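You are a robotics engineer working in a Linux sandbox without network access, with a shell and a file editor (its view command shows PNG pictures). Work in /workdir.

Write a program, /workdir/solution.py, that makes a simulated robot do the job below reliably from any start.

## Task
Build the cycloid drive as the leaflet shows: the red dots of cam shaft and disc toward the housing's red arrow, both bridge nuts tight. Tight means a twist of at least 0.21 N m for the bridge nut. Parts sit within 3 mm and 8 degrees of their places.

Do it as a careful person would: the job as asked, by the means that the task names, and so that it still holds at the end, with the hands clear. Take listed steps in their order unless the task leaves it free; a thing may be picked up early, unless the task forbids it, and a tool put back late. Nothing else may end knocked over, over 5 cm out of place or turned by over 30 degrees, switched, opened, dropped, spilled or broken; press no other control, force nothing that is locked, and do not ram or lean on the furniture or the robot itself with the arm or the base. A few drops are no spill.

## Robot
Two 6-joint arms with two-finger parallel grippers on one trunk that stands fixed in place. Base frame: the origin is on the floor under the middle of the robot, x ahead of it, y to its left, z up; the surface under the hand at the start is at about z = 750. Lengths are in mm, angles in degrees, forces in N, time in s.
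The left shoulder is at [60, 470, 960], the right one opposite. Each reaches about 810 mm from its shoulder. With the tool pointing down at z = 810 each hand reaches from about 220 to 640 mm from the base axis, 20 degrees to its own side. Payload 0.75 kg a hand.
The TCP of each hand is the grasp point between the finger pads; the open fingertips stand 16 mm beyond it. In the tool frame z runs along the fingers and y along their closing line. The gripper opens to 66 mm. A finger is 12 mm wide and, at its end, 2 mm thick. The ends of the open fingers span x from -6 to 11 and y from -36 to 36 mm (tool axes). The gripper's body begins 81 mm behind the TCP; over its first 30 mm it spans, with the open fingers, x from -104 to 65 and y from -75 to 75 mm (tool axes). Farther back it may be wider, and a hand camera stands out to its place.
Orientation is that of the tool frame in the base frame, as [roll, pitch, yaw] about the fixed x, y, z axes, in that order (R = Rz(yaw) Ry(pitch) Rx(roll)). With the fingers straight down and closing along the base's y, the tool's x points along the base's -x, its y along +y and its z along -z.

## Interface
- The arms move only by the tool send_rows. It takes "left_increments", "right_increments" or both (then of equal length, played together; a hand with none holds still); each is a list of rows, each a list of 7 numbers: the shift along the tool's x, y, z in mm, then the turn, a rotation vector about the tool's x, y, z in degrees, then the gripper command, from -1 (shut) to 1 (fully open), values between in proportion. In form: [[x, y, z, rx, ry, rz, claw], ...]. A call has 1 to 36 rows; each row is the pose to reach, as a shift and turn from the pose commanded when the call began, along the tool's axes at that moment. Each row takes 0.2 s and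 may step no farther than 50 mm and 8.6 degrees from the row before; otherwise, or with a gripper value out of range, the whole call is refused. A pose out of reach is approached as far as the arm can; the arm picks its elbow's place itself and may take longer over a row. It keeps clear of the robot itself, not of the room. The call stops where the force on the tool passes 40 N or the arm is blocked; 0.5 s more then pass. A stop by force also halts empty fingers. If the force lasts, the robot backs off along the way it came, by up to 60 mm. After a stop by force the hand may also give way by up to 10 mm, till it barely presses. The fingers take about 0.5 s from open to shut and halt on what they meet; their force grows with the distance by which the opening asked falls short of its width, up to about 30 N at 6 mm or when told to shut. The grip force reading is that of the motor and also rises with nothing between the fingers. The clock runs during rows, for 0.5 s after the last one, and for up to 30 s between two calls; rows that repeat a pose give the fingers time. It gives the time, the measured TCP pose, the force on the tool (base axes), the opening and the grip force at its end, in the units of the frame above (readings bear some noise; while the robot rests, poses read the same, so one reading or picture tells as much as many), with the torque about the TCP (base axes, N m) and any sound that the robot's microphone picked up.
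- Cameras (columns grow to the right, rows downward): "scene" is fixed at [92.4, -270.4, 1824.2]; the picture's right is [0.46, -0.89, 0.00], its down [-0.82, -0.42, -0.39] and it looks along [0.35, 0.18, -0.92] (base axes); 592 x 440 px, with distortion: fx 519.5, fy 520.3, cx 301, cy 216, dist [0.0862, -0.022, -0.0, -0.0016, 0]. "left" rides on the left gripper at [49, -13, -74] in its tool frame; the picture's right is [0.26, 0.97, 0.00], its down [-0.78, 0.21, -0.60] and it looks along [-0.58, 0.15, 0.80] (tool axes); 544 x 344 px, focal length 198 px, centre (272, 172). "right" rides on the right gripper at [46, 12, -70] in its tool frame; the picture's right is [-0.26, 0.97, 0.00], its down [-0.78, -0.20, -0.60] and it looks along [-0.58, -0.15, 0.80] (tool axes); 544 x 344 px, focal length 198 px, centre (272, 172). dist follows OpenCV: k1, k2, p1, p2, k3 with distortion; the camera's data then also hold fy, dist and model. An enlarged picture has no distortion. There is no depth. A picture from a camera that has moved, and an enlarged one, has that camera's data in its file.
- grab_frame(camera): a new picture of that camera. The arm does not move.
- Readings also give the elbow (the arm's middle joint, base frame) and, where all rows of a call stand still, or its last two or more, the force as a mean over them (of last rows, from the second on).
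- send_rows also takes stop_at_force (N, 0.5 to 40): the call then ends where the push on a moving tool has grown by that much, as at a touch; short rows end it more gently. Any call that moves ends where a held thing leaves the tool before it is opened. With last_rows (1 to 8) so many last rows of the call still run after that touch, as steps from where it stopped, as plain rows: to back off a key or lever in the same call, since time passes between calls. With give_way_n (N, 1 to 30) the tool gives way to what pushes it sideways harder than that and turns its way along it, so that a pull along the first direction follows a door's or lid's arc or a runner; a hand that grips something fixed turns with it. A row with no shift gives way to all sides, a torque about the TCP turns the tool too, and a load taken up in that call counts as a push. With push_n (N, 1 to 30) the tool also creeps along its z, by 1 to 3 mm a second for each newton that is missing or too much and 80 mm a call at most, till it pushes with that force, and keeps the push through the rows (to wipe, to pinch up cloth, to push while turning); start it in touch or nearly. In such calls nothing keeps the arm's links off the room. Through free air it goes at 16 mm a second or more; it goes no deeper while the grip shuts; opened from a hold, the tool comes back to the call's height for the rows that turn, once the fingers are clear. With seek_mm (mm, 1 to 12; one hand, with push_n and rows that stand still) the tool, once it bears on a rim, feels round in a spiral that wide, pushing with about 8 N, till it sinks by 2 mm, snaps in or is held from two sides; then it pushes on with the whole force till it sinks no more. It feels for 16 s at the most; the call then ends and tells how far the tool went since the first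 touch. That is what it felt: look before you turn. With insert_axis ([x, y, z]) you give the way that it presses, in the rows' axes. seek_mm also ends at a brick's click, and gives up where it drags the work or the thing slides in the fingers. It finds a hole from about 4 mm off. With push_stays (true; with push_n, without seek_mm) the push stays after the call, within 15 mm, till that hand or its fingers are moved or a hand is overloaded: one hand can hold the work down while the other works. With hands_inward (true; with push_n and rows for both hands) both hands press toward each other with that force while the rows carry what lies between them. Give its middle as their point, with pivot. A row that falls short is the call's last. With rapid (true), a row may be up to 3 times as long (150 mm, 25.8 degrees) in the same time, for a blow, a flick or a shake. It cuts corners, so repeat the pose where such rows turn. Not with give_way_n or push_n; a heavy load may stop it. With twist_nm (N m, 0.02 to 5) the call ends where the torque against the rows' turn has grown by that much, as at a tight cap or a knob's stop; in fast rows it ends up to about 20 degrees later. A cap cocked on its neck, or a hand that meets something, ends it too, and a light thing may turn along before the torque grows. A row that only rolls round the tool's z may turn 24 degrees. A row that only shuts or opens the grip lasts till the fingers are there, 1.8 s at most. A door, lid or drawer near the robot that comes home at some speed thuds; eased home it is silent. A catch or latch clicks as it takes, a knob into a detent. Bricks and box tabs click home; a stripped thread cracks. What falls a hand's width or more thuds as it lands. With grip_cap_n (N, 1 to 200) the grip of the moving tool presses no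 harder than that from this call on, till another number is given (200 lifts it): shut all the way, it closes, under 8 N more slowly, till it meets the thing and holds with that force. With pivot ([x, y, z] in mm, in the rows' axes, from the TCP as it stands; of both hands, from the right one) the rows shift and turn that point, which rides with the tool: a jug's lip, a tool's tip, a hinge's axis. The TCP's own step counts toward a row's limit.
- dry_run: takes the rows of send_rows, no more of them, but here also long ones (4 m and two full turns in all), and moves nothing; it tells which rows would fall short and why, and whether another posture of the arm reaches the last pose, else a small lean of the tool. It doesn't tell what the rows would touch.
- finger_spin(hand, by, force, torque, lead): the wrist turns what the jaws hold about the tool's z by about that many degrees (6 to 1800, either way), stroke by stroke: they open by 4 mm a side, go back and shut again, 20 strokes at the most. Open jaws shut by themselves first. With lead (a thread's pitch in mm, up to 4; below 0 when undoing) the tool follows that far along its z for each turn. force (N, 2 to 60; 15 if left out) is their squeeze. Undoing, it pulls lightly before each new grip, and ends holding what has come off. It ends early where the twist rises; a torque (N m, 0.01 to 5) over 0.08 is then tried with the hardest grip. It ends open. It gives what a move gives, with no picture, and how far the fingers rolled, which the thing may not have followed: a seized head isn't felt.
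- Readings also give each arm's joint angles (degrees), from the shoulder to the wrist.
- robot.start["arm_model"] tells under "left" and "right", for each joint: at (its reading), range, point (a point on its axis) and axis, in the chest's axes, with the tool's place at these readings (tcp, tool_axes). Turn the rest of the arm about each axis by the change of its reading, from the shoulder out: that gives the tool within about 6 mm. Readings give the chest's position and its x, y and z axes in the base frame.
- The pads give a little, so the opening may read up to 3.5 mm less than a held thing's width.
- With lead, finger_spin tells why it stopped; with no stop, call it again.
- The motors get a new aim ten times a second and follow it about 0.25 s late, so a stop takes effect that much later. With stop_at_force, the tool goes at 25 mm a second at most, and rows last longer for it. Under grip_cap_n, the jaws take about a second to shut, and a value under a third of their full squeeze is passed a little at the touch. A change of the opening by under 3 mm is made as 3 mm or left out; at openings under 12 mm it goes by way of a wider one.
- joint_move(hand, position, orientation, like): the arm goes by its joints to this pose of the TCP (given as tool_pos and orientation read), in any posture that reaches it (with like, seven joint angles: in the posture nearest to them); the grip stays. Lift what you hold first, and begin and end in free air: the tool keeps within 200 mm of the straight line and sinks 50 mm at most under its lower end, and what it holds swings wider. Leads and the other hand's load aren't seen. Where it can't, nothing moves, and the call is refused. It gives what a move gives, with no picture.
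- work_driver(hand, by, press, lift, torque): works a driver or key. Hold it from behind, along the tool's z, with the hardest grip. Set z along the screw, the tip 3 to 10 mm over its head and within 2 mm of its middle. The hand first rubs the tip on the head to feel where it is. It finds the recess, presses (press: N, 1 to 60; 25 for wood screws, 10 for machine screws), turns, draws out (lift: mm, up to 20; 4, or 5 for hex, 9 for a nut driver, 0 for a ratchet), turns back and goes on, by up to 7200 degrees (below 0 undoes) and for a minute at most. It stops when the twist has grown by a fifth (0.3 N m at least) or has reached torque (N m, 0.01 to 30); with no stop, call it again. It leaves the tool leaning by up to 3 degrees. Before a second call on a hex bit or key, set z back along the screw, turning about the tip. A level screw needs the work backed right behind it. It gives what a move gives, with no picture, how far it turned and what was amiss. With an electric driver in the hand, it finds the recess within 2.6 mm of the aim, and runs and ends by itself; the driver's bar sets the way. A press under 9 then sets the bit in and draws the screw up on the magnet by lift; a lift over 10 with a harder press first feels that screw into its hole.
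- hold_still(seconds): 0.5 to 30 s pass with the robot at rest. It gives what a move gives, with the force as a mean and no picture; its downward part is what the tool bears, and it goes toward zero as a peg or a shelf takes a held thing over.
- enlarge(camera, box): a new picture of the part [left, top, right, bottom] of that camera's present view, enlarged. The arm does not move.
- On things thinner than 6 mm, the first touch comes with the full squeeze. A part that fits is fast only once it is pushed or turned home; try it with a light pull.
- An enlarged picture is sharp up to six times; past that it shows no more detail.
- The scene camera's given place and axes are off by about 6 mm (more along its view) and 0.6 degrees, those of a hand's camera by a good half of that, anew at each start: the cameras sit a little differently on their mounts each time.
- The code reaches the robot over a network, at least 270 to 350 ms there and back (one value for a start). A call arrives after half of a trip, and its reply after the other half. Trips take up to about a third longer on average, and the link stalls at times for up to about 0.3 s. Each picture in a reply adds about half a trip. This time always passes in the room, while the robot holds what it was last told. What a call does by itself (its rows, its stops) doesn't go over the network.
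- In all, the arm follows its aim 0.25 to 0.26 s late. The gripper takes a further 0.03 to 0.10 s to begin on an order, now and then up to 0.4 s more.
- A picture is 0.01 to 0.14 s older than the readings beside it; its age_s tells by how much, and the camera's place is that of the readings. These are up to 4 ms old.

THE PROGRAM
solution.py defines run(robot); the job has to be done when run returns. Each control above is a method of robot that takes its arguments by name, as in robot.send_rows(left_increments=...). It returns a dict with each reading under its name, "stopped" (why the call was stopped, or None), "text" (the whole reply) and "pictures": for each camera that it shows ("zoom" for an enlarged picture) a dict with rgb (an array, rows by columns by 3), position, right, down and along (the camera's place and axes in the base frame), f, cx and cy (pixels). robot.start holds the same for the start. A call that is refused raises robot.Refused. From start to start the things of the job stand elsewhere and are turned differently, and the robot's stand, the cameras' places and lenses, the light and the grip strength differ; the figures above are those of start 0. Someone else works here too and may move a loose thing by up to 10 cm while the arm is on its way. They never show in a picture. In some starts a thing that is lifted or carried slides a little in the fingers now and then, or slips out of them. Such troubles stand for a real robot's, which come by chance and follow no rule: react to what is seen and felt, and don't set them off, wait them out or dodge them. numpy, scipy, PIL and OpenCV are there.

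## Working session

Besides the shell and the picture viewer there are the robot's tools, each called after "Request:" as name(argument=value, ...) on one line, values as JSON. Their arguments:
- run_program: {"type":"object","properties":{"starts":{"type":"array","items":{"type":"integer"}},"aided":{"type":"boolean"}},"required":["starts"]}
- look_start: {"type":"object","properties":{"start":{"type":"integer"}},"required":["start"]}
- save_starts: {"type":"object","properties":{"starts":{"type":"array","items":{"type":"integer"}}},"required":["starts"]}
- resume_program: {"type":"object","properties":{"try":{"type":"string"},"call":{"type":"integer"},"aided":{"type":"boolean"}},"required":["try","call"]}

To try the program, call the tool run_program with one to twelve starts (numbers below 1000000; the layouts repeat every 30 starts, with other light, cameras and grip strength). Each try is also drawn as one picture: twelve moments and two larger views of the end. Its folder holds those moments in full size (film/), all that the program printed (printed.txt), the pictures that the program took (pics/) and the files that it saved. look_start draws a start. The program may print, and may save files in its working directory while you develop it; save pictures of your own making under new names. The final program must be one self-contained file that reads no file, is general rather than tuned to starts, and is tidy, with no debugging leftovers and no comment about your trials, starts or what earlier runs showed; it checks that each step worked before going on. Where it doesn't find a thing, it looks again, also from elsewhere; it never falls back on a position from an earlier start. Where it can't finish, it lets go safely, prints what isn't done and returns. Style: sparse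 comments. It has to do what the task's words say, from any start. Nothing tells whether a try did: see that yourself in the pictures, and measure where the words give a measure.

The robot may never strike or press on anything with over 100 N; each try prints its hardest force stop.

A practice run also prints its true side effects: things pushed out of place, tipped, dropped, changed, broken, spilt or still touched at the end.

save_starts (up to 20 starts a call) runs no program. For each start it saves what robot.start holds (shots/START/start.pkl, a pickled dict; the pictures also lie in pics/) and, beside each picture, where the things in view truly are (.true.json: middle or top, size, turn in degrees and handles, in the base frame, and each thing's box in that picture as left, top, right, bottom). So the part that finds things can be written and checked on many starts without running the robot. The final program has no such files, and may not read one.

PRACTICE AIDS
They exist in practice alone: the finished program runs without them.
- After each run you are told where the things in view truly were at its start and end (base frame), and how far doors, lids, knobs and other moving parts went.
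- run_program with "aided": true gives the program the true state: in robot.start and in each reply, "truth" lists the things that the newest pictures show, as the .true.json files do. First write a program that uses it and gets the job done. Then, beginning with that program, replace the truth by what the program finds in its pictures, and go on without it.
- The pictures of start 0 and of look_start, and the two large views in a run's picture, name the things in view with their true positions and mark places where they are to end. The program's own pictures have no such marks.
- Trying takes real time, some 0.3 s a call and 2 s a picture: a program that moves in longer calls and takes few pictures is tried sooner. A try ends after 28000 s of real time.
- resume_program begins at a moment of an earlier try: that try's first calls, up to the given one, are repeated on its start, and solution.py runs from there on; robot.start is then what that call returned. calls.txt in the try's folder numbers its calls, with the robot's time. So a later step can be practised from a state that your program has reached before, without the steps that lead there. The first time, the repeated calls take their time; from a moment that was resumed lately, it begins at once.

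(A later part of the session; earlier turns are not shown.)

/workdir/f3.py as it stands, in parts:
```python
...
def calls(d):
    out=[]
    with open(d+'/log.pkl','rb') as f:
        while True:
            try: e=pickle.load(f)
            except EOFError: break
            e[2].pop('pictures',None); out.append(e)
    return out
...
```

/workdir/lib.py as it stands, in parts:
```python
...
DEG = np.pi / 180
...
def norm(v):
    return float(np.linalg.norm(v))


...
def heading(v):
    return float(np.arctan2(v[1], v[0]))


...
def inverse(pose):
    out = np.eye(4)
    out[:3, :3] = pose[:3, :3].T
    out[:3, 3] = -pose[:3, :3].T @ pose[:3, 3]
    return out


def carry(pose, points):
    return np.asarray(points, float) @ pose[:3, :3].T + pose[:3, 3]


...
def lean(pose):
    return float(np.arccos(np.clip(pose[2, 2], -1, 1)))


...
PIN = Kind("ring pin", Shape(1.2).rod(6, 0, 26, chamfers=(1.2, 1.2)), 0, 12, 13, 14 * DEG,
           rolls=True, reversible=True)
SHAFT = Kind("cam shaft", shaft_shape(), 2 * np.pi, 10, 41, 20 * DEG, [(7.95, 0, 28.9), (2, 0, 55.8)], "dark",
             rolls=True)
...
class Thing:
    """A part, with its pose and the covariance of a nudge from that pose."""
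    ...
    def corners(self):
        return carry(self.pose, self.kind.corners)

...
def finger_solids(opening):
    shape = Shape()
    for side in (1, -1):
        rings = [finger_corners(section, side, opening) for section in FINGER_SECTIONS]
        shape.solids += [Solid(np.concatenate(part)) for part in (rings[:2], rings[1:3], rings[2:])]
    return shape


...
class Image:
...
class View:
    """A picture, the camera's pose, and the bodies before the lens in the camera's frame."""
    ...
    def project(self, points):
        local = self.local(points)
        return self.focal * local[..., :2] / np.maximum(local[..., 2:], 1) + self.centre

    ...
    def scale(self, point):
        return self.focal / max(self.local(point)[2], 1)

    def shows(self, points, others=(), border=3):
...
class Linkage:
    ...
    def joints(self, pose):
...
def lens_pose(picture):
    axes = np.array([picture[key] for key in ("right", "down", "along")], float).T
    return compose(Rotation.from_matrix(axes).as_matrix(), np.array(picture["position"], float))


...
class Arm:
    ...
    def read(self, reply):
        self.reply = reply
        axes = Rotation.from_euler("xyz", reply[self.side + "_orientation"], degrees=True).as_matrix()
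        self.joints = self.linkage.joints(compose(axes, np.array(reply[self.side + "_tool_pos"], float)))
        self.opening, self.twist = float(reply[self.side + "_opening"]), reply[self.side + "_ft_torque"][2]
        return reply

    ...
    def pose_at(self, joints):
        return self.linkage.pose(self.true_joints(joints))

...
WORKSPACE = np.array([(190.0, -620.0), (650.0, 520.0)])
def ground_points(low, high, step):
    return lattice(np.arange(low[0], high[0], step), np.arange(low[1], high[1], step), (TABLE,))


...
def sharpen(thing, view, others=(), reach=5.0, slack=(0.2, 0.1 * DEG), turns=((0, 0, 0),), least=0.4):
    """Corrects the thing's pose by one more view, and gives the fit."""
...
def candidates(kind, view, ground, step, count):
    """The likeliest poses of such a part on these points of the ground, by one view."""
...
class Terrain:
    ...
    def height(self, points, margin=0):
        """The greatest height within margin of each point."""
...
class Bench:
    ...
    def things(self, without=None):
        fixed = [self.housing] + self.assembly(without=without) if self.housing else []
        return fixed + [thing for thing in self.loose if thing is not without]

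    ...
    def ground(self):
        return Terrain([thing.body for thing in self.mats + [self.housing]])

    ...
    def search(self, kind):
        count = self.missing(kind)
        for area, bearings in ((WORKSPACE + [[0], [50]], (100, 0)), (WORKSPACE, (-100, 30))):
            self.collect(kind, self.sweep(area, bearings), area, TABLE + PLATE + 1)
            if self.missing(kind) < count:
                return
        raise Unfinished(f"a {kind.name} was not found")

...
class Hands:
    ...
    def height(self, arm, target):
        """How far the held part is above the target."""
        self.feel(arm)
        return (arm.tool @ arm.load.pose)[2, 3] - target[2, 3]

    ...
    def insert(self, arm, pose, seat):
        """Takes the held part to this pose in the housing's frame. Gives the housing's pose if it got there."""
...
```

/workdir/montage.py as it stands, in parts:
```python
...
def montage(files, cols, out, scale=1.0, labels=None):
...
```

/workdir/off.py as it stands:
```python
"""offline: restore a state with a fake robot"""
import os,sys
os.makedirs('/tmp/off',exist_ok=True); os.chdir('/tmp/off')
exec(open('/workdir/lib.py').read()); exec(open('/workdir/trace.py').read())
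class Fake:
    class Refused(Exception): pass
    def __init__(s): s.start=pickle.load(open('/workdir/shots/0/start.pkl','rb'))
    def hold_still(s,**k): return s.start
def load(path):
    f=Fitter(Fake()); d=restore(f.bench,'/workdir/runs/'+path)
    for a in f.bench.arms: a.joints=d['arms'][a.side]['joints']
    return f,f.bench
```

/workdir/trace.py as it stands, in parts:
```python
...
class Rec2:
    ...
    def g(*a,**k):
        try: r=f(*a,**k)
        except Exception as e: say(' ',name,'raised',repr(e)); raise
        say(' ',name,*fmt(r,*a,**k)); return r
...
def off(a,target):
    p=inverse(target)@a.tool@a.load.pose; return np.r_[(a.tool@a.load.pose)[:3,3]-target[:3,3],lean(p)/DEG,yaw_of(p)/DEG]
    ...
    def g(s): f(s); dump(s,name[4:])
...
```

View /workdir/v/m.png

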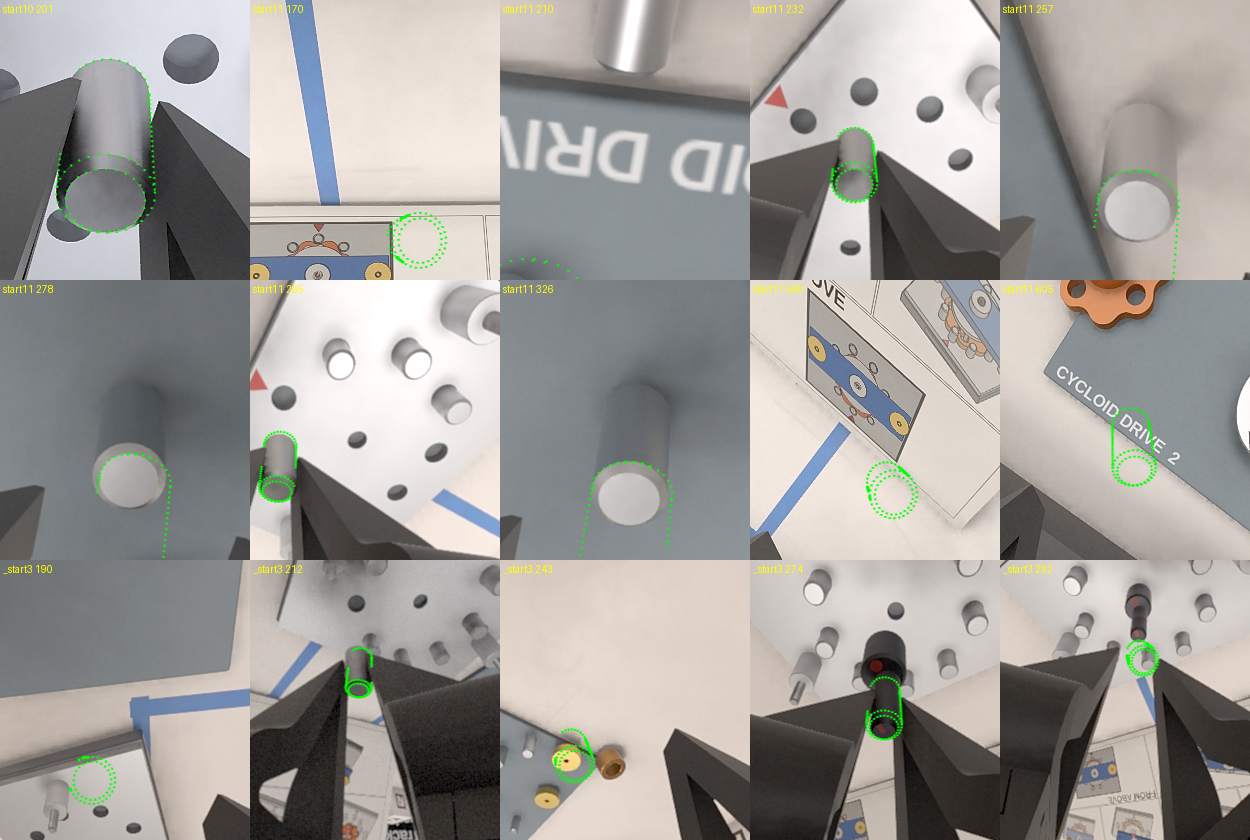

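```bash
cd /workdir && cat > g3.py <<'EOF'
exec(open('/workdir/off.py').read())
import re,glob,json
from PIL import Image as PI
sys.path.insert(0,'/workdir'); from montage import montage
def views_of(run,b,lo,hi):
    zooms=sorted(f for f in glob.glob(run+'/pics/*.png') if not f.split('/')[-1].startswith('000')); out=[]; n=0
    for l in open(run+'/calls.txt'):
        w=l.split()
        if w and w[0].isdigit() and w[-1] in('enlarge','grab_frame'):
            n+=1
            if lo<int(w[0])<=hi:
                f=zooms[n-1]; c=json.load(open(f[:-3]+'json')); lp=lens_pose(c)
                arm=min(b.arms,key=lambda a:abs(a.linkage.joints(lp@inverse(a.given_mount))[0]/DEG+15*a.sign)+1e3*np.isnan(a.linkage.joints(lp@inverse(a.given_mount))).any()+norm(lp[:3,3]-a.linkage.shoulder)/3)
                j=arm.linkage.joints(lp@inverse(arm.given_mount))
                out.append(View(Image(np.array(PI.open(f).convert('RGB'))),c['f'],(c['cx']-.5,c['cy']-.5),arm.pose_at(j)@arm.mount,[(finger_solids(66),inverse(arm.mount))]))
    return out
def survey_views(run):
    f,b=load(run+'/'+sorted(os.listdir('/workdir/runs/'+run),key=lambda s:(not s.startswith('state_f'),len(s),s))[0])
    L=open('/workdir/runs/'+run+'/trace.txt').read()
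    lo=int(re.findall(r'#(\d+)   calibrate_arm',L)[-1]); hi=int(re.search(r'#(\d+)   sweep',L).group(1))
    return b,views_of('/workdir/runs/'+run,b,lo,hi)
def crops(views,p,r=30):
    out=[]
    for v in views:
        if v.shows(p[None],border=10)[0]:
            u=v.project(p[None])[0]; h=int(r*v.scale(p)); im=cv2.getRectSubPix(v.rgb,(2*h,2*h),tuple(map(float,u)))
            out.append(cv2.resize(im,(200,200),interpolation=cv2.INTER_CUBIC))
    return out
if __name__=='__main__':
    ims=[];labs=[]
    for run,ps in (('024_start5',[(314,262,756)]),('024_start2',[(274,174,756),(506,302,759)]),('024_start0',[(321,97,756),(489,285,756)]),('024_start10',[(207,258,756),(210,137,756)]),('024_start1',[(339,375,756),(471,77,759)])):
        b,views=survey_views(run)
        for p in ps:
            c=crops(views,np.array(p,float))[:4]; ims+=c; labs+=[f'{run[4:]} {p}']*len(c)
    montage(ims,7,'/workdir/v/m.png',0.9,labs)
EOF
python3 g3.py; for s in 0 1 2 10; do grep -m1 "collect ring" runs/024_start$s/trace.txt | cut -c30-330; grep -m1 "collect cam" runs/024_start$s/trace.txt; done
```

```text
n [(536, 148, 771, 0, 0.7), (367, 191, 771, 0, 0.66), (393, 179, 771, 0, 0.64), (554, 239, 771, 0, 0.62), (489, 131, 771, 0, 0.62), (489, 286, 756, 90, 0.6), (342, 221, 771, 0, 0.58), (374, 234, 771, 0, 0.57)]
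   260 #140   collect cam shaft [(588, 8, 778, 0, 0.6)]
n [(301, 371, 763, 0, 0.76), (420, 317, 771, 0, 0.74), (309, 186, 771, 0, 0.74), (371, 204, 771, 0, 0.72), (470, 363, 763, 0, 0.71), (382, 287, 771, 0, 0.69), (418, 273, 771, 0, 0.67), (341, 373, 756, 90, 0.65), (301, 309, 771, 0, 0.63)]
   311 #156   collect cam shaft []
n [(458, 185, 771, 0, 0.74), (396, 276, 763, 0, 0.74), (493, 193, 771, 0, 0.73), (328, 127, 771, 0, 0.73), (344, 230, 771, 0, 0.72), (289, 232, 771, 0, 0.69), (392, 133, 771, 0, 0.67), (408, 176, 771, 0, 0.66)]
   311 #168   collect cam shaft [(512, 303, 754, 87, 0.59)]
n [(288, 251, 771, 0, 0.76), (423, 268, 771, 0, 0.75), (369, 190, 771, 0, 0.73), (283, 307, 771, 0, 0.73), (254, 137, 771, 0, 0.72), (412, 310, 771, 0, 0.65), (237, 176, 771, 0, 0.63), (207, 258, 756, 90, 0.57)]
   241 #135   collect cam shaft [(321, 126, 786, 0, 0.71)]
```

View /workdir/v/m.png

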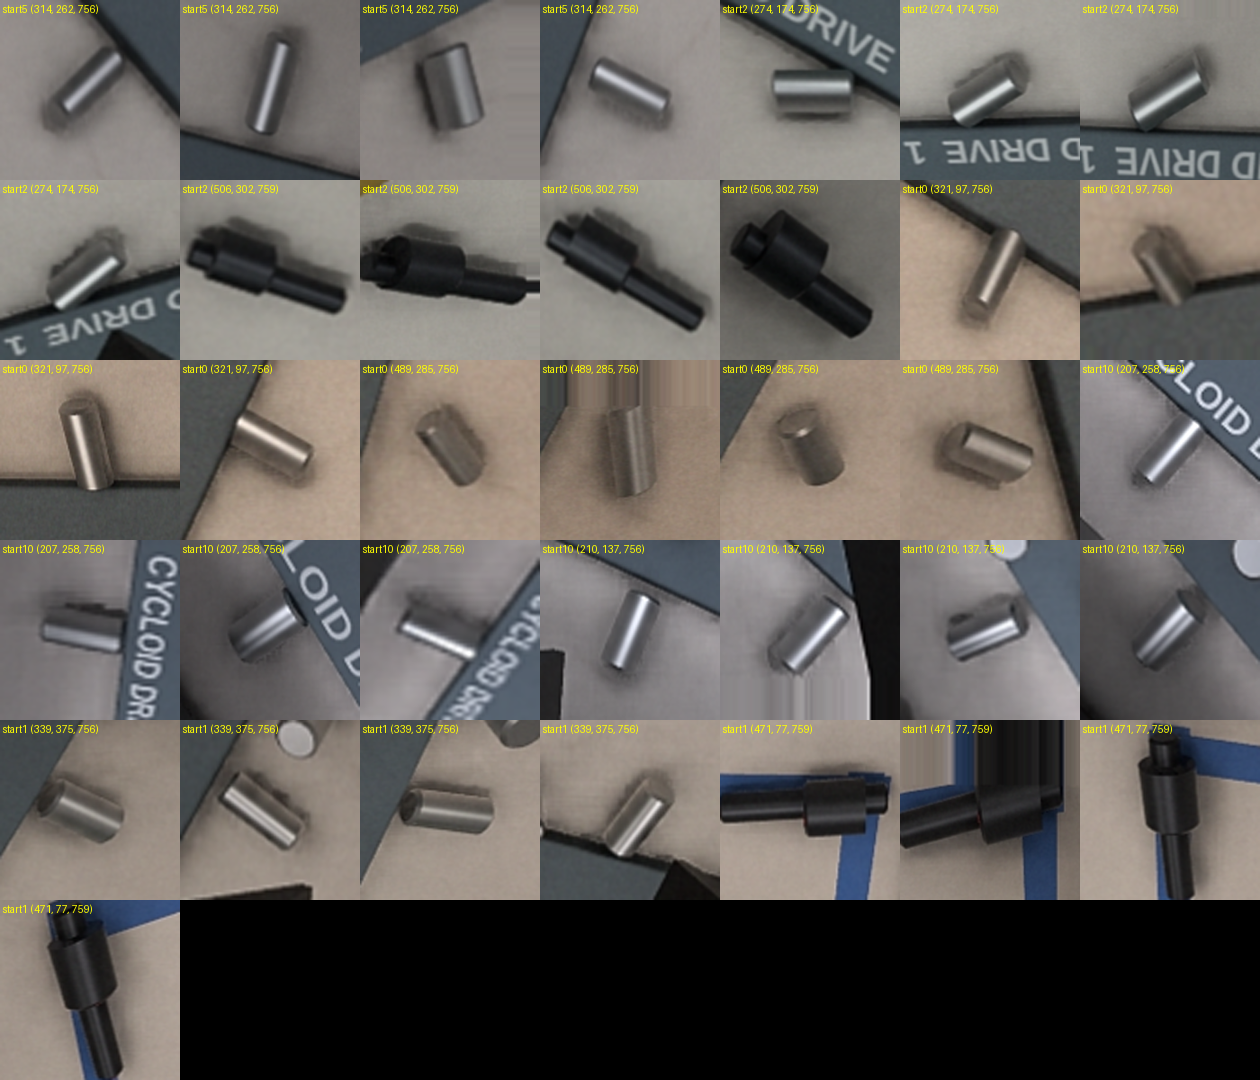

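```bash
cd /workdir && cat > g4.py <<'EOF'
exec(open('/workdir/g3.py').read().split("if __name__")[0])
for run,ps,kind in (('024_start5',[(314,262,756)],PIN),('024_start2',[(274,174,756)],PIN),('024_start0',[(321,97,756),(489,285,756)],PIN),('024_start10',[(207,258,756),(210,137,756)],PIN),('024_start1',[(471,77,759)],SHAFT)):
    b,views=survey_views(run); ground=b.ground(); step=float(np.clip(kind.span/28,1.8,3.5))
    points=ground_points(*WORKSPACE,step); points[:,2]=ground.height(points); points=points[points[:,2]<759]
    known=[t for t in b.things() if t.kind is not kind]; others=[t.body for t in known]
    t0=time.time(); G=[(s,p,v,k) for v in views for k,(s,p) in enumerate(candidates(kind,v,points,step,40))]; G.sort(key=lambda g:-g[0])
    print(run,len(views),len(G),round(time.time()-t0,1),'top',np.round([g[0] for g in G[:100:10]],2))
    for p in ps:
        for r,(s,pose,v,k) in enumerate(G):
            m=carry(pose,kind.middle)
            if norm(m-p)<9:
                th=Thing(kind,pose,2.5,8*DEG); sc=[]
                for view in [v]+sorted((w for w in views if w is not v),key=lambda w:-w.scale(th.middle)):
                    if len(sc)<4 and view.shows(th.corners[::5],others).mean()>0.6: sc.append(sharpen(th,view,others,4 if sc else 2,(1.0,0.3*DEG)).score)
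                print('  ',p,'rank',r,'in view',k,round(s,2),(m-p).round(1),round(lean(pose)/DEG),round(heading(pose[:3,2])/DEG),'->',np.round(sc,2),(th.middle-p).round(1),round(lean(th.pose)/DEG),'px/mm',round(v.scale(m),1))
EOF
python3 g4.py
```

```text
024_start5 50 1806 4.6 top [0.82 0.72 0.67 0.64 0.61 0.59 0.57 0.54 0.53 0.52]
   (314, 262, 756) rank 119 in view 5 0.5 [0.2 1.8 0. ] 90 0 -> [0.65 0.51 0.58 0.42] [-0.1  0.2 -0.8] 89 px/mm 1.3
   (314, 262, 756) rank 127 in view 7 0.5 [0.2 3.6 0. ] 90 158 -> [0.37 0.35 0.4  0.3 ] [0.2 3.6 0. ] 90 px/mm 1.2
   (314, 262, 756) rank 155 in view 7 0.48 [0.2 1.8 0. ] 90 0 -> [0.53 0.5  0.59 0.43] [-0.   0.2 -0.6] 88 px/mm 1.3
   (314, 262, 756) rank 176 in view 2 0.46 [0.2 1.8 0. ] 90 0 -> [0.52 0.51 0.59 0.42] [-0.1  0.3 -1.3] 88 px/mm 1.3
   (314, 262, 756) rank 244 in view 6 0.43 [-5.2  5.4  0. ] 90 23 -> [0.35 0.26 0.35 0.33] [-5.2  5.4  0. ] 90 px/mm 1.6
   (314, 262, 756) rank 521 in view 30 0.37 [ 3.8 -1.8  7. ] 0 0 -> [0.49 0.23 0.31 0.24] [ 4.6 -0.5  4.9] 6 px/mm 1.7
   (314, 262, 756) rank 666 in view 17 0.35 [ 0.2 -0.   0. ] 90 0 -> [0.46 0.5  0.59 0.53] [ 0.1 -0.1 -1.3] 89 px/mm 1.4
024_start2 56 2051 5.0 top [0.79 0.73 0.69 0.67 0.63 0.61 0.59 0.57 0.54 0.54]
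   (274, 174, 756) rank 127 in view 10 0.5 [2.4 1.6 0. ] 90 112 -> [0.47 0.34 0.31 0.39] [ 2.1  0.9 -0.9] 99 px/mm 1.5
   (274, 174, 756) rank 156 in view 6 0.48 [-3. -2.  0.] 90 112 -> [0.62 0.52 0.56 0.48] [ 0.6 -0.8 -2.8] 90 px/mm 1.5
   (274, 174, 756) rank 220 in view 11 0.45 [-3.   1.6  0. ] 90 112 -> [0.55 0.52 0.56 0.59] [-0.  -1.  -1.8] 90 px/mm 0.6
   (274, 174, 756) rank 275 in view 6 0.43 [ 0.6 -2.   0. ] 90 135 -> [0.42 0.29 0.33 0.4 ] [ 1.8 -0.8 -1.7] 91 px/mm 1.2
   (274, 174, 756) rank 338 in view 3 0.42 [-1.2 -2.   0. ] 90 112 -> [0.37 0.36 0.62 0.47] [-0.5 -0.6 -4.7] 89 px/mm 1.8
   (274, 174, 756) rank 693 in view 1 0.36 [2.4 3.4 0. ] 90 135 -> [0.24 0.35 0.42 0.39] [ 2.   0.8 -1.9] 87 px/mm 1.4
   (274, 174, 756) rank 835 in view 20 0.34 [4.2 1.6 0. ] 90 90 -> [0.43 0.18 0.31 0.32] [4.8 1.7 1.3] 83 px/mm 1.7
   (274, 174, 756) rank 865 in view 14 0.34 [ 0.6 -5.6  7. ] 0 0 -> [0.28 0.31 0.41 0.22] [ 5.5 -4.8  6.4] 3 px/mm 2.4
024_start0 46 1563 3.6 top [0.92 0.66 0.62 0.6  0.56 0.53 0.52 0.51 0.5  0.49]
   (321, 97, 756) rank 40 in view 4 0.56 [-1.4 -0.6  0. ] 90 0 -> [0.62 0.62 0.51 0.53] [-0.7 -0.4 -0.5] 90 px/mm 1.2
   (321, 97, 756) rank 67 in view 7 0.51 [0.4 3.  0. ] 90 0 -> [0.49 0.51 0.51 0.52] [-0.1  0.8 -1.1] 90 px/mm 1.2
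   (321, 97, 756) rank 77 in view 3 0.5 [-1.4 -0.6  0. ] 90 0 -> [0.67 0.52 0.51 0.51] [-0.1 -0.1 -1.5] 88 px/mm 1.3
   (321, 97, 756) rank 79 in view 0 0.5 [-1.4 -4.2  0. ] 90 0 -> [0.6  0.62 0.5  0.52] [-0.1 -1.3 -2.6] 90 px/mm 1.0
   (321, 97, 756) rank 128 in view 7 0.45 [ 0.4 -4.2  0. ] 90 0 -> [0.47 0.62 0.51 0.53] [-0.1 -2.  -2.3] 90 px/mm 1.3
   (321, 97, 756) rank 186 in view 3 0.43 [ 0.4 -6.   0. ] 90 0 -> [0.61 0.31 0.39 0.51] [-0.2 -2.9 -1.9] 89 px/mm 1.0
   (321, 97, 756) rank 229 in view 4 0.41 [-3.2  4.8  0. ] 90 0 -> [0.49 0.43 0.41 0.37] [-2.   2.3  0.4] 91 px/mm 1.0
   (321, 97, 756) rank 270 in view 6 0.4 [-1.4  1.2  0. ] 90 0 -> [0.51 0.51 0.51 0.65] [-0.2  0.1 -1. ] 88 px/mm 1.4
   (321, 97, 756) rank 318 in view 7 0.39 [-1.4  3.   0. ] 90 0 -> [0.51 0.51 0.51 0.66] [-0.2  0.2 -1.2] 89 px/mm 1.9
   (321, 97, 756) rank 391 in view 8 0.37 [0.4 3.  0. ] 90 0 -> [0.51 0.51 0.51 0.66] [-0.1  0.1 -1.3] 88 px/mm 1.9
   (321, 97, 756) rank 463 in view 22 0.36 [0.4 1.2 0. ] 90 0 -> [0.51 0.51 0.51 0.65] [-0.2  0.1 -1. ] 88 px/mm 1.4
   (321, 97, 756) rank 868 in view 22 0.3 [0.4 1.2 0. ] 90 0 -> [0.49 0.61 0.5  0.52] [-0.1 -0.1 -2.4] 91 px/mm 1.0
   (321, 97, 756) rank 1050 in view 13 0.28 [0.4 3.  0. ] 90 23 -> [0.36 0.32 0.39 0.36] [0.4 3.  0. ] 90 px/mm 1.4
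   (489, 285, 756) rank 39 in view 2 0.56 [-2.  -1.4  0. ] 90 45 -> [0.48 0.52 0.61 0.66] [-1.1  0.7 -0.2] 91 px/mm 1.6
   (489, 285, 756) rank 70 in view 0 0.51 [-2.  4.  0.] 90 45 -> [0.49 0.39 0.37 0.54] [-1.5  3.6 -0.4] 87 px/mm 1.4
   (489, 285, 756) rank 80 in view 5 0.5 [-0.2  0.4  0. ] 90 45 -> [0.68 0.59 0.53 0.56] [-1.   0.6 -0.3] 90 px/mm 1.2
   (489, 285, 756) rank 130 in view 9 0.45 [-2.   2.2  0. ] 90 45 -> [0.56 0.54 0.63 0.67] [-0.9  0.9 -0.3] 90 px/mm 1.4
   (489, 285, 756) rank 224 in view 3 0.41 [ 1.6 -1.4  0. ] 90 45 -> [0.49 0.53 0.56 0.44] [-0.3  1.2 -2.2] 82 px/mm 1.9
024_start10 46 1700 4.9 top [0.8  0.73 0.68 0.61 0.58 0.57 0.56 0.55 0.53 0.52]
   (207, 258, 756) rank 55 in view 4 0.57 [-2.6  2.2  0. ] 90 0 -> [0.63 0.55 0.5  0.55] [-1.4  2.  -0.3] 91 px/mm 1.0
   (207, 258, 756) rank 113 in view 5 0.51 [-0.8  4.   0. ] 90 0 -> [0.51 0.55 0.55 0.53] [-2.   1.4 -2.4] 95 px/mm 1.6
   (207, 258, 756) rank 374 in view 12 0.41 [-2.6 -3.2  0. ] 90 0 -> [0.67 0.54 0.48 0.56] [-1.4  1.3  0.8] 90 px/mm 1.0
   (207, 258, 756) rank 416 in view 23 0.4 [-4.4  2.2  0. ] 90 23 -> [0.5  0.38 0.39 0.53] [-2.7  0.2 -2. ] 94 px/mm 0.8
   (207, 258, 756) rank 563 in view 18 0.37 [ 2.8 -3.2  7. ] 0 0 -> [0.42 0.39 0.28 0.21] [ 2.2 -2.8  5.6] 5 px/mm 1.6
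   (207, 258, 756) rank 579 in view 34 0.37 [-2.6 -3.2  0. ] 90 23 -> [0.51 0.37 0.4  0.49] [-2.4 -2.3 -3.8] 96 px/mm 0.8
   (210, 137, 756) rank 180 in view 7 0.46 [-2.   2.6  0. ] 90 0 -> [0.53 0.58 0.5  0.51] [-0.9 -0.1 -0.9] 89 px/mm 1.2
   (210, 137, 756) rank 457 in view 7 0.39 [-2.   0.8  0. ] 90 0 -> [0.6  0.51 0.51 0.61] [-1.3 -0.1 -1.2] 91 px/mm 1.4
024_start1 54 715 7.3 top [0.6  0.45 0.42 0.41 0.4  0.39 0.38 0.37 0.37 0.37]
   (471, 77, 759) rank 0 in view 0 0.6 [ 1.6 -3.6  0. ] 90 -87 -> [0.54 0.33 0.28 0.46] [ 1.9 -3.9 -2.4] 90 px/mm 1.8
   (471, 77, 759) rank 114 in view 0 0.35 [-2.4 -1.5  3. ] 90 -87 -> [0.43 0.56 0.37 0.67] [-0.7 -2.5  1. ] 92 px/mm 1.3
   (471, 77, 759) rank 133 in view 2 0.34 [-4.4 -1.5  3. ] 90 -87 -> [0.42 0.66 0.63 0.44] [-0.3 -2.8  0.1] 91 px/mm 1.8
   (471, 77, 759) rank 258 in view 6 0.31 [ 3.6 -3.6  0. ] 90 -99 -> [0.29 0.35 0.34 0.32] [ 3.6 -3.6  0. ] 90 px/mm 2.3
```

```bash
cd /workdir && wc -l src/* && cat build.py && cat src/10_geometry* src/20_parts*
```

```text
  195 src/10_geometry.py
  193 src/20_parts.py
  207 src/30_view.py
  252 src/40_arm.py
   89 src/45_survey.py
  203 src/48_find.py
  114 src/50_room.py
  233 src/60_bench.py
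  124 src/70_plan.py
  401 src/80_job.py
   20 src/90_run.py
 2031 total
import glob,sys
s=''.join(open(f).read() for f in sorted(glob.glob('/workdir/src/*.py')))
open('/workdir/lib.py','w').write(s)
if sys.argv[1:]!=['-']:
    open('/workdir/solution.py','w').write(s+''.join(open(f).read() for f in sys.argv[1:]))
"""Assembles the cycloid drive with two soft arms and their hand cameras.

Lengths are in mm, angles in radians. A pose is a 4 x 4 matrix. A part's frame has its origin in
the middle of its foot, z up its axis and x toward its red mark.
"""
import contextlib
import copy
import functools
import itertools

import cv2
import numpy as np
from scipy.optimize import least_squares
from scipy.spatial import ConvexHull
from scipy.spatial.transform import Rotation

DEG = np.pi / 180
X, Y, Z = np.eye(3)


# ---------------------------------------------------------------- geometry

def unit(v):
    return v / (np.linalg.norm(v, axis=-1, keepdims=True) + 1e-12)


def norm(v):
    return float(np.linalg.norm(v))


def wrap(angle, period=2 * np.pi):
    return (angle + period / 2) % period - period / 2


def heading(v):
    return float(np.arctan2(v[1], v[0]))


def polar(radius, angle, z=0.0):
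    return np.stack(np.broadcast_arrays(radius * np.cos(angle), radius * np.sin(angle), z), -1)


def shift(v):
    pose = np.eye(4)
    pose[:3, 3] = v
    return pose


def turn(vector):
    pose = np.eye(4)
    pose[:3, :3] = cv2.Rodrigues(np.asarray(vector, float))[0]
    return pose


def turn_of(pose):
    return Rotation.from_matrix(pose[:3, :3]).as_rotvec()


def inverse(pose):
    out = np.eye(4)
    out[:3, :3] = pose[:3, :3].T
    out[:3, 3] = -pose[:3, :3].T @ pose[:3, 3]
    return out


def carry(pose, points):
    return np.asarray(points, float) @ pose[:3, :3].T + pose[:3, 3]


def nudge(pose, step):
    """Shifts by step[:3] and turns by step[3:] about the pose's origin, along the outer axes."""
    out = turn(step[3:]) @ pose
    out[:3, 3] = pose[:3, 3] + step[:3]
    return out


def gap(pose, other):
    """The nudge that takes pose to other."""
    return np.r_[other[:3, 3] - pose[:3, 3], turn_of(other @ inverse(pose))]


def lean(pose):
    return float(np.arccos(np.clip(pose[2, 2], -1, 1)))


def yaw_of(pose):
    return float(np.arctan2(pose[1, 0] - pose[0, 1], pose[0, 0] + pose[1, 1]))


def standing(position, yaw=0.0):
    return shift(position) @ turn(Z * yaw)


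def upright(pose, z):
    return standing([*pose[:2, 3], z], yaw_of(pose))


class Solid:
    """A convex body, as the planes that bound it."""

    def __init__(self, corners):
        self.corners = np.asarray(corners, float)
        self.planes = np.unique(ConvexHull(self.corners).equations.round(5), axis=0)
        self.middle = (self.corners.min(0) + self.corners.max(0)) / 2
        self.radius = np.linalg.norm(self.corners - self.middle, axis=1).max()

    def distance(self, points):
        return (points @ self.planes[:, :3].T + self.planes[:, 3]).max(-1)

    def hides(self, points, eye, margin):
        ray = eye - points
        along = np.clip(((self.middle - points) * ray).sum(1) / (ray * ray).sum(1), 0, 1)
        off = np.linalg.norm(points + along[:, None] * ray - self.middle, axis=1)
        near = off < self.radius + abs(margin)
        if near.any():
            start = points[near] @ self.planes[:, :3].T + self.planes[:, 3] - margin
            slope = ray[near] @ self.planes[:, :3].T
            slope[np.abs(slope) < 1e-9] = 1e-9
            cut = -start / slope
            enter = np.where(slope < 0, cut, 0).max(1)
            leave = np.where(slope > 0, cut, 1).min(1)
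            near[near] = np.maximum(enter, 0) < np.minimum(leave, 1)
        return near


def block(low, high):
    return Solid(list(itertools.product(*zip(low, high))))


class Shape:
    """The edges that a thing shows and the solids that it is made of."""

    def __init__(self, step=1.5):
        self.step = step
        self.points = np.zeros((0, 3))
        self.tangents = np.zeros((0, 3))
        self.rods = []
        self.solids = []

    def edge(self, points, tangents):
        self.points = np.r_[self.points, points]
        self.tangents = np.r_[self.tangents, np.broadcast_to(unit(tangents), points.shape)]
        return self

    def spread(self, length):
        count = max(2, int(length / self.step + 0.37))
        return (np.arange(count) + 0.5) / count

    def line(self, a, b):
        a, b = np.asarray(a, float), np.asarray(b, float)
        return self.edge(a + self.spread(norm(b - a))[:, None] * (b - a), b - a)

    def polygon(self, corners):
        for a, b in zip(corners, np.roll(corners, -1, 0)):
            self.line(a, b)
        return self

    def circle(self, radius, z, at=(0, 0)):
        angle = self.spread(2 * np.pi * radius) * 2 * np.pi
        return self.edge(polar(radius, angle, z) + [at[0], at[1], 0], polar(1, angle + np.pi / 2))

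    def rod(self, radius, low, high, at=(0, 0), chamfers=(0, 0), rims=(True, True)):
        rings = []
        for z, way, chamfer, rim in zip((low, high), (1, -1), chamfers, rims):
            for r, h in sorted({(radius - chamfer, z), (radius, z + way * chamfer)}):
                rings.append(polar(r, np.arange(24) * np.pi / 12, h) + [at[0], at[1], 0])
                if rim:
                    self.circle(r, h, at)
        self.rods.append((radius, low + chamfers[0], high - chamfers[1], np.array([at[0], at[1], 0.0])))
        self.solids.append(Solid(np.concatenate(rings)))
        return self

    def slab(self, x, y, low, high):
        self.solids.append(block((-x, -y, low), (x, y, high)))
        return self.polygon(np.array([(x, y, high), (-x, y, high), (-x, -y, high), (x, -y, high)]))

    def hides(self, points, eye, margin):
        hidden = np.zeros(len(points), bool)
        for solid in self.solids:
            hidden |= solid.hides(points, eye, margin)
        return hidden

    def outline(self, eye):
        """The edge points that face the eye, and their tangents."""
        points, tangents = [self.points], [self.tangents]
        for radius, low, high, at in self.rods:
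            way = eye - at
            half = np.arccos(min(1.0, radius / (np.hypot(way[0], way[1]) + 1e-9)))
            z = low + self.spread(high - low) * (high - low)
            for side in (half, -half):
                points.append(polar(radius, heading(way) + side, z) + at)
                tangents.append(np.tile(Z, (len(z), 1)))
        points, tangents = np.concatenate(points), np.concatenate(tangents)
        front = ~self.hides(points, eye, -0.15)
        return points[front], tangents[front]


# ---------------------------------------------------------------- parts

TABLE = 750.0
MAT_SIDE, MAT_HEIGHT, RAILS = 240.0, 8.0, 7.0
PLATE = 25.8
RING = polar(45.0, np.arange(9) * 40 * DEG)
POSTS = np.array([(0, 68.0, 0), (0, -68.0, 0)])
ECCENTRIC = 3.0
BRIDGE_LEVEL, NUT_LEVEL, STUD = 26.3, 36.3, 45.35


class Kind:
    """What all parts of one sort share.

    period: the turn about z after which it looks the same, 0 for any.
    width, level: the width between the fingers, and the height at which their tips hold it.
    slant: a tilt of the hand that is still fine for fitting it.
    marks: points that are red.
    detail: the most pixels to a mm at which its outline is smooth.
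    """

    def __init__(self, name, shape, period=0.0, width=0.0, level=0.0, slant=10 * DEG, marks=(), stain=None,
                 rolls=False, reversible=False, detail=30.0):
        self.name, self.shape, self.period = name, shape, period
        self.width, self.level, self.slant = width, level, slant
        self.marks = np.array(marks, float).reshape(-1, 3)
        self.stain, self.rolls, self.reversible, self.detail = stain, rolls, reversible, detail
        self.corners = np.concatenate([solid.corners for solid in shape.solids])
        self.height = self.corners[:, 2].max()
        self.radius = np.linalg.norm(self.corners[:, :2], axis=1).max()
        self.middle = Z * self.height / 2
        self.span = 2 * np.linalg.norm(self.corners - self.middle, axis=1).max()


def housing_shape():
    shape = Shape(2.0).slab(64, 82, 12, PLATE)
    shape.solids.append(block((-66, -85, 0), (66, 85, 12)))
    shape.circle(5.17, PLATE)
    for hole in RING:
        shape.circle(6.17, PLATE, hole)
    for post in POSTS:
        shape.rod(7.5, PLATE, PLATE + BRIDGE_LEVEL, post, rims=(False, True))
        shape.rod(3.0, PLATE + BRIDGE_LEVEL, PLATE + STUD, post, chamfers=(0, 1.05), rims=(False, True))
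    return shape.polygon(np.array([(53.55, 0, 0), (63, 6, 0), (63, -6, 0)]) + Z * (PLATE + 0.25))


def shaft_shape():
    shape = Shape(1.2).rod(5, 0, 8.9, chamfers=(1.2, 0), rims=(True, False))
    shape.rod(9, 8.9, 28.7, (ECCENTRIC, 0), chamfers=(0, 1.15))
    shape.rod(5, 28.7, 55.6, chamfers=(0, 1.2), rims=(False, True)).circle(2.3, 28.8, (7.95, 0))
    bar = Shape(0.6).polygon(np.array([(0, 0.95, 55.7), (3.7, 0.95, 55.7), (3.7, -0.95, 55.7), (0, -0.95, 55.7)]))
    return shape.edge(bar.points, bar.tangents)


def disc_shape():
    t = np.arange(150) * 2 * np.pi / 150
    tangent = unit(polar(45, t + np.pi / 2) - polar(9 * ECCENTRIC, 9 * t + np.pi / 2))
    profile = polar(45, t) - polar(ECCENTRIC, 9 * t) - 6.65 * np.cross(tangent, Z)
    shape = Shape(2.0).edge(profile + Z * 8.1, tangent).rod(19.4, 8.1, 20, rims=(False, True))
    shape.solids.append(Solid([p + Z * z for p in profile[::3] for z in (0, 8.1)]))
    for hole in polar(29.1, (22.5 + 90 * np.arange(4)) * DEG):
        shape.circle(6.65, 8.1, hole)
    return shape.circle(15.4, 20).circle(3.35, 8.2, (29.5, -2.65)).circle(5.25, 8.2, (29.5, -2.65))


def flange_shape():
    shape = Shape(2.0).rod(36, 17.3, 22.3).rod(14, 22.3, 42.5, rims=(False, True)).circle(5.43, 42.5)
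    shape.solids += flange_pins().solids
    return shape


def flange_pins():
    shape = Shape(0.7)
    for pin in polar(29.1, (22.5 + 90 * np.arange(4)) * DEG):
        shape.rod(3.0, 0, 17.3, pin, chamfers=(0.8, 0), rims=(False, False))
    return shape


def bridge_shape():
    shape = Shape(2.0).slab(22.6, 80, 0, 10).circle(14.7, 10)
    for post in POSTS:
        shape.circle(3.6, 10, post)
    return shape


def nut_shape():
    shape = Shape(1.5).rod(15.05, 4.7, 15).circle(3.05, 15)
    shape.solids += Shape().rod(7.5, 0, 4.7).solids
    return shape


def mat_shape():
    return Shape(6.0).slab(MAT_SIDE / 2, MAT_SIDE / 2, 0, MAT_HEIGHT)


HOUSING = Kind("housing", housing_shape(), 2 * np.pi, marks=[(60, 0, PLATE + 0.3)])
MAT = Kind("mat", mat_shape(), np.pi / 2)
STAND = Kind("stand", Shape(1.5).rod(15, 0, 6).circle(6, 6), stain="dark")
PIN = Kind("ring pin", Shape(1.2).rod(6, 0, 26, chamfers=(1.2, 1.2)), 0, 12, 13, 14 * DEG,
           rolls=True, reversible=True)
SHAFT = Kind("cam shaft", shaft_shape(), 2 * np.pi, 10, 41, 20 * DEG, [(7.95, 0, 28.9), (2, 0, 55.8)], "dark",
             rolls=True)
BUSH = Kind("bush", Shape(1.5).rod(15, 0, 19.2).circle(9.45, 19.2).circle(9.45, 0), 0, 30, 9, 14 * DEG,
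            stain="warm", rolls=True, reversible=True)
DISC = Kind("lobed disc", disc_shape(), 2 * np.pi, 38.8, 13, marks=[(29.5, -2.65, 8.3)], stain="warm")
FLANGE = Kind("output flange", flange_shape(), np.pi / 2, 28, 29)
BRIDGE = Kind("bridge plate", bridge_shape(), np.pi, 45.2, 3, stain="blue")
NUT = Kind("bridge nut", nut_shape(), 0, 30.5, 7, 4 * DEG, stain="warm", detail=1.6)


class Thing:
    """A part, with its pose and the covariance of a nudge from that pose."""

    def __init__(self, kind, pose, place=3.0, angle=3 * DEG):
        self.kind, self.shape, self.pose = kind, kind.shape, pose
        self.doubt(place, angle)

    def doubt(self, place, angle):
        self.spread = np.diag(np.r_[np.ones(3) * place, np.ones(3) * angle] ** 2)

    def turn_by(self, vector):
        self.pose = shift(self.middle) @ turn(vector) @ shift(-self.middle) @ self.pose

    def learn(self, firmness, pull):
        self.spread = np.linalg.inv(np.linalg.inv(self.spread) + firmness)
        self.pose = nudge(self.pose, self.spread @ pull)

    @property
    def middle(self):
        return carry(self.pose, self.kind.middle)

    @property
    def corners(self):
        return carry(self.pose, self.kind.corners)

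    @property
    def body(self):
        return self.shape, self.pose


# ---------------------------------------------------------------- the hand

TIP = 16.0
PAD_X = 3.3
FINGER_SECTIONS = [(TIP, -1.7, 8.3, 0.0, 1.7), (-15, -12.3, 14.8, 3.15, 14.9), (-33, -18, 27, 5, 24),
                   (-50, -18, 30, 5, 26), (-81, -18, 20, 5, 26)]


def finger_corners(section, side, opening):
    z, back, front, inner, outer = section
    return np.array([(x, side * (opening / 2 + y), z)
                     for x, y in ((back, inner), (front, inner), (front, outer), (back, outer))])


def finger_solids(opening):
    shape = Shape()
    for side in (1, -1):
        rings = [finger_corners(section, side, opening) for section in FINGER_SECTIONS]
        shape.solids += [Solid(np.concatenate(part)) for part in (rings[:2], rings[1:3], rings[2:])]
    return shape


def finger_edges(opening):
    shape = Shape(1.0)
    for side in (1, -1):
        tip, root = (finger_corners(section, side, opening) for section in FINGER_SECTIONS[:2])
        shape.line(tip[0], tip[1]).line(tip[0], root[0]).line(tip[2], root[2])
    return shape


def finger_points(opening):
    points = []
    for side in (1, -1):
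        rings = np.array([finger_corners(section, side, opening) for section in FINGER_SECTIONS])
        rings = np.concatenate([rings, (rings + np.roll(rings, 1, 1)) / 2], 1)
        for low, high, count in zip(rings, rings[1:], (6, 2, 2, 2)):
            points += [low + (high - low) * k / count for k in range(count)]
    return np.concatenate(points)


def lattice(xs, ys, zs):
    return np.array(list(itertools.product(xs, ys, zs)), float)


BODY_POINTS = np.concatenate([
    lattice((-25, 25), np.linspace(-75, 75, 7), (-81, -110)),
    lattice((40, 68), (-28, 0, 28), (-68, -95)),
    lattice((-104, -80, -55), (-32, 0, 32), (-85,)),
    lattice((-120,), (-32, 0, 32), (-105, -130, -155)),
    lattice((-35, 35), (-35, 35), (-140, -170, -200, -230)),
])
```

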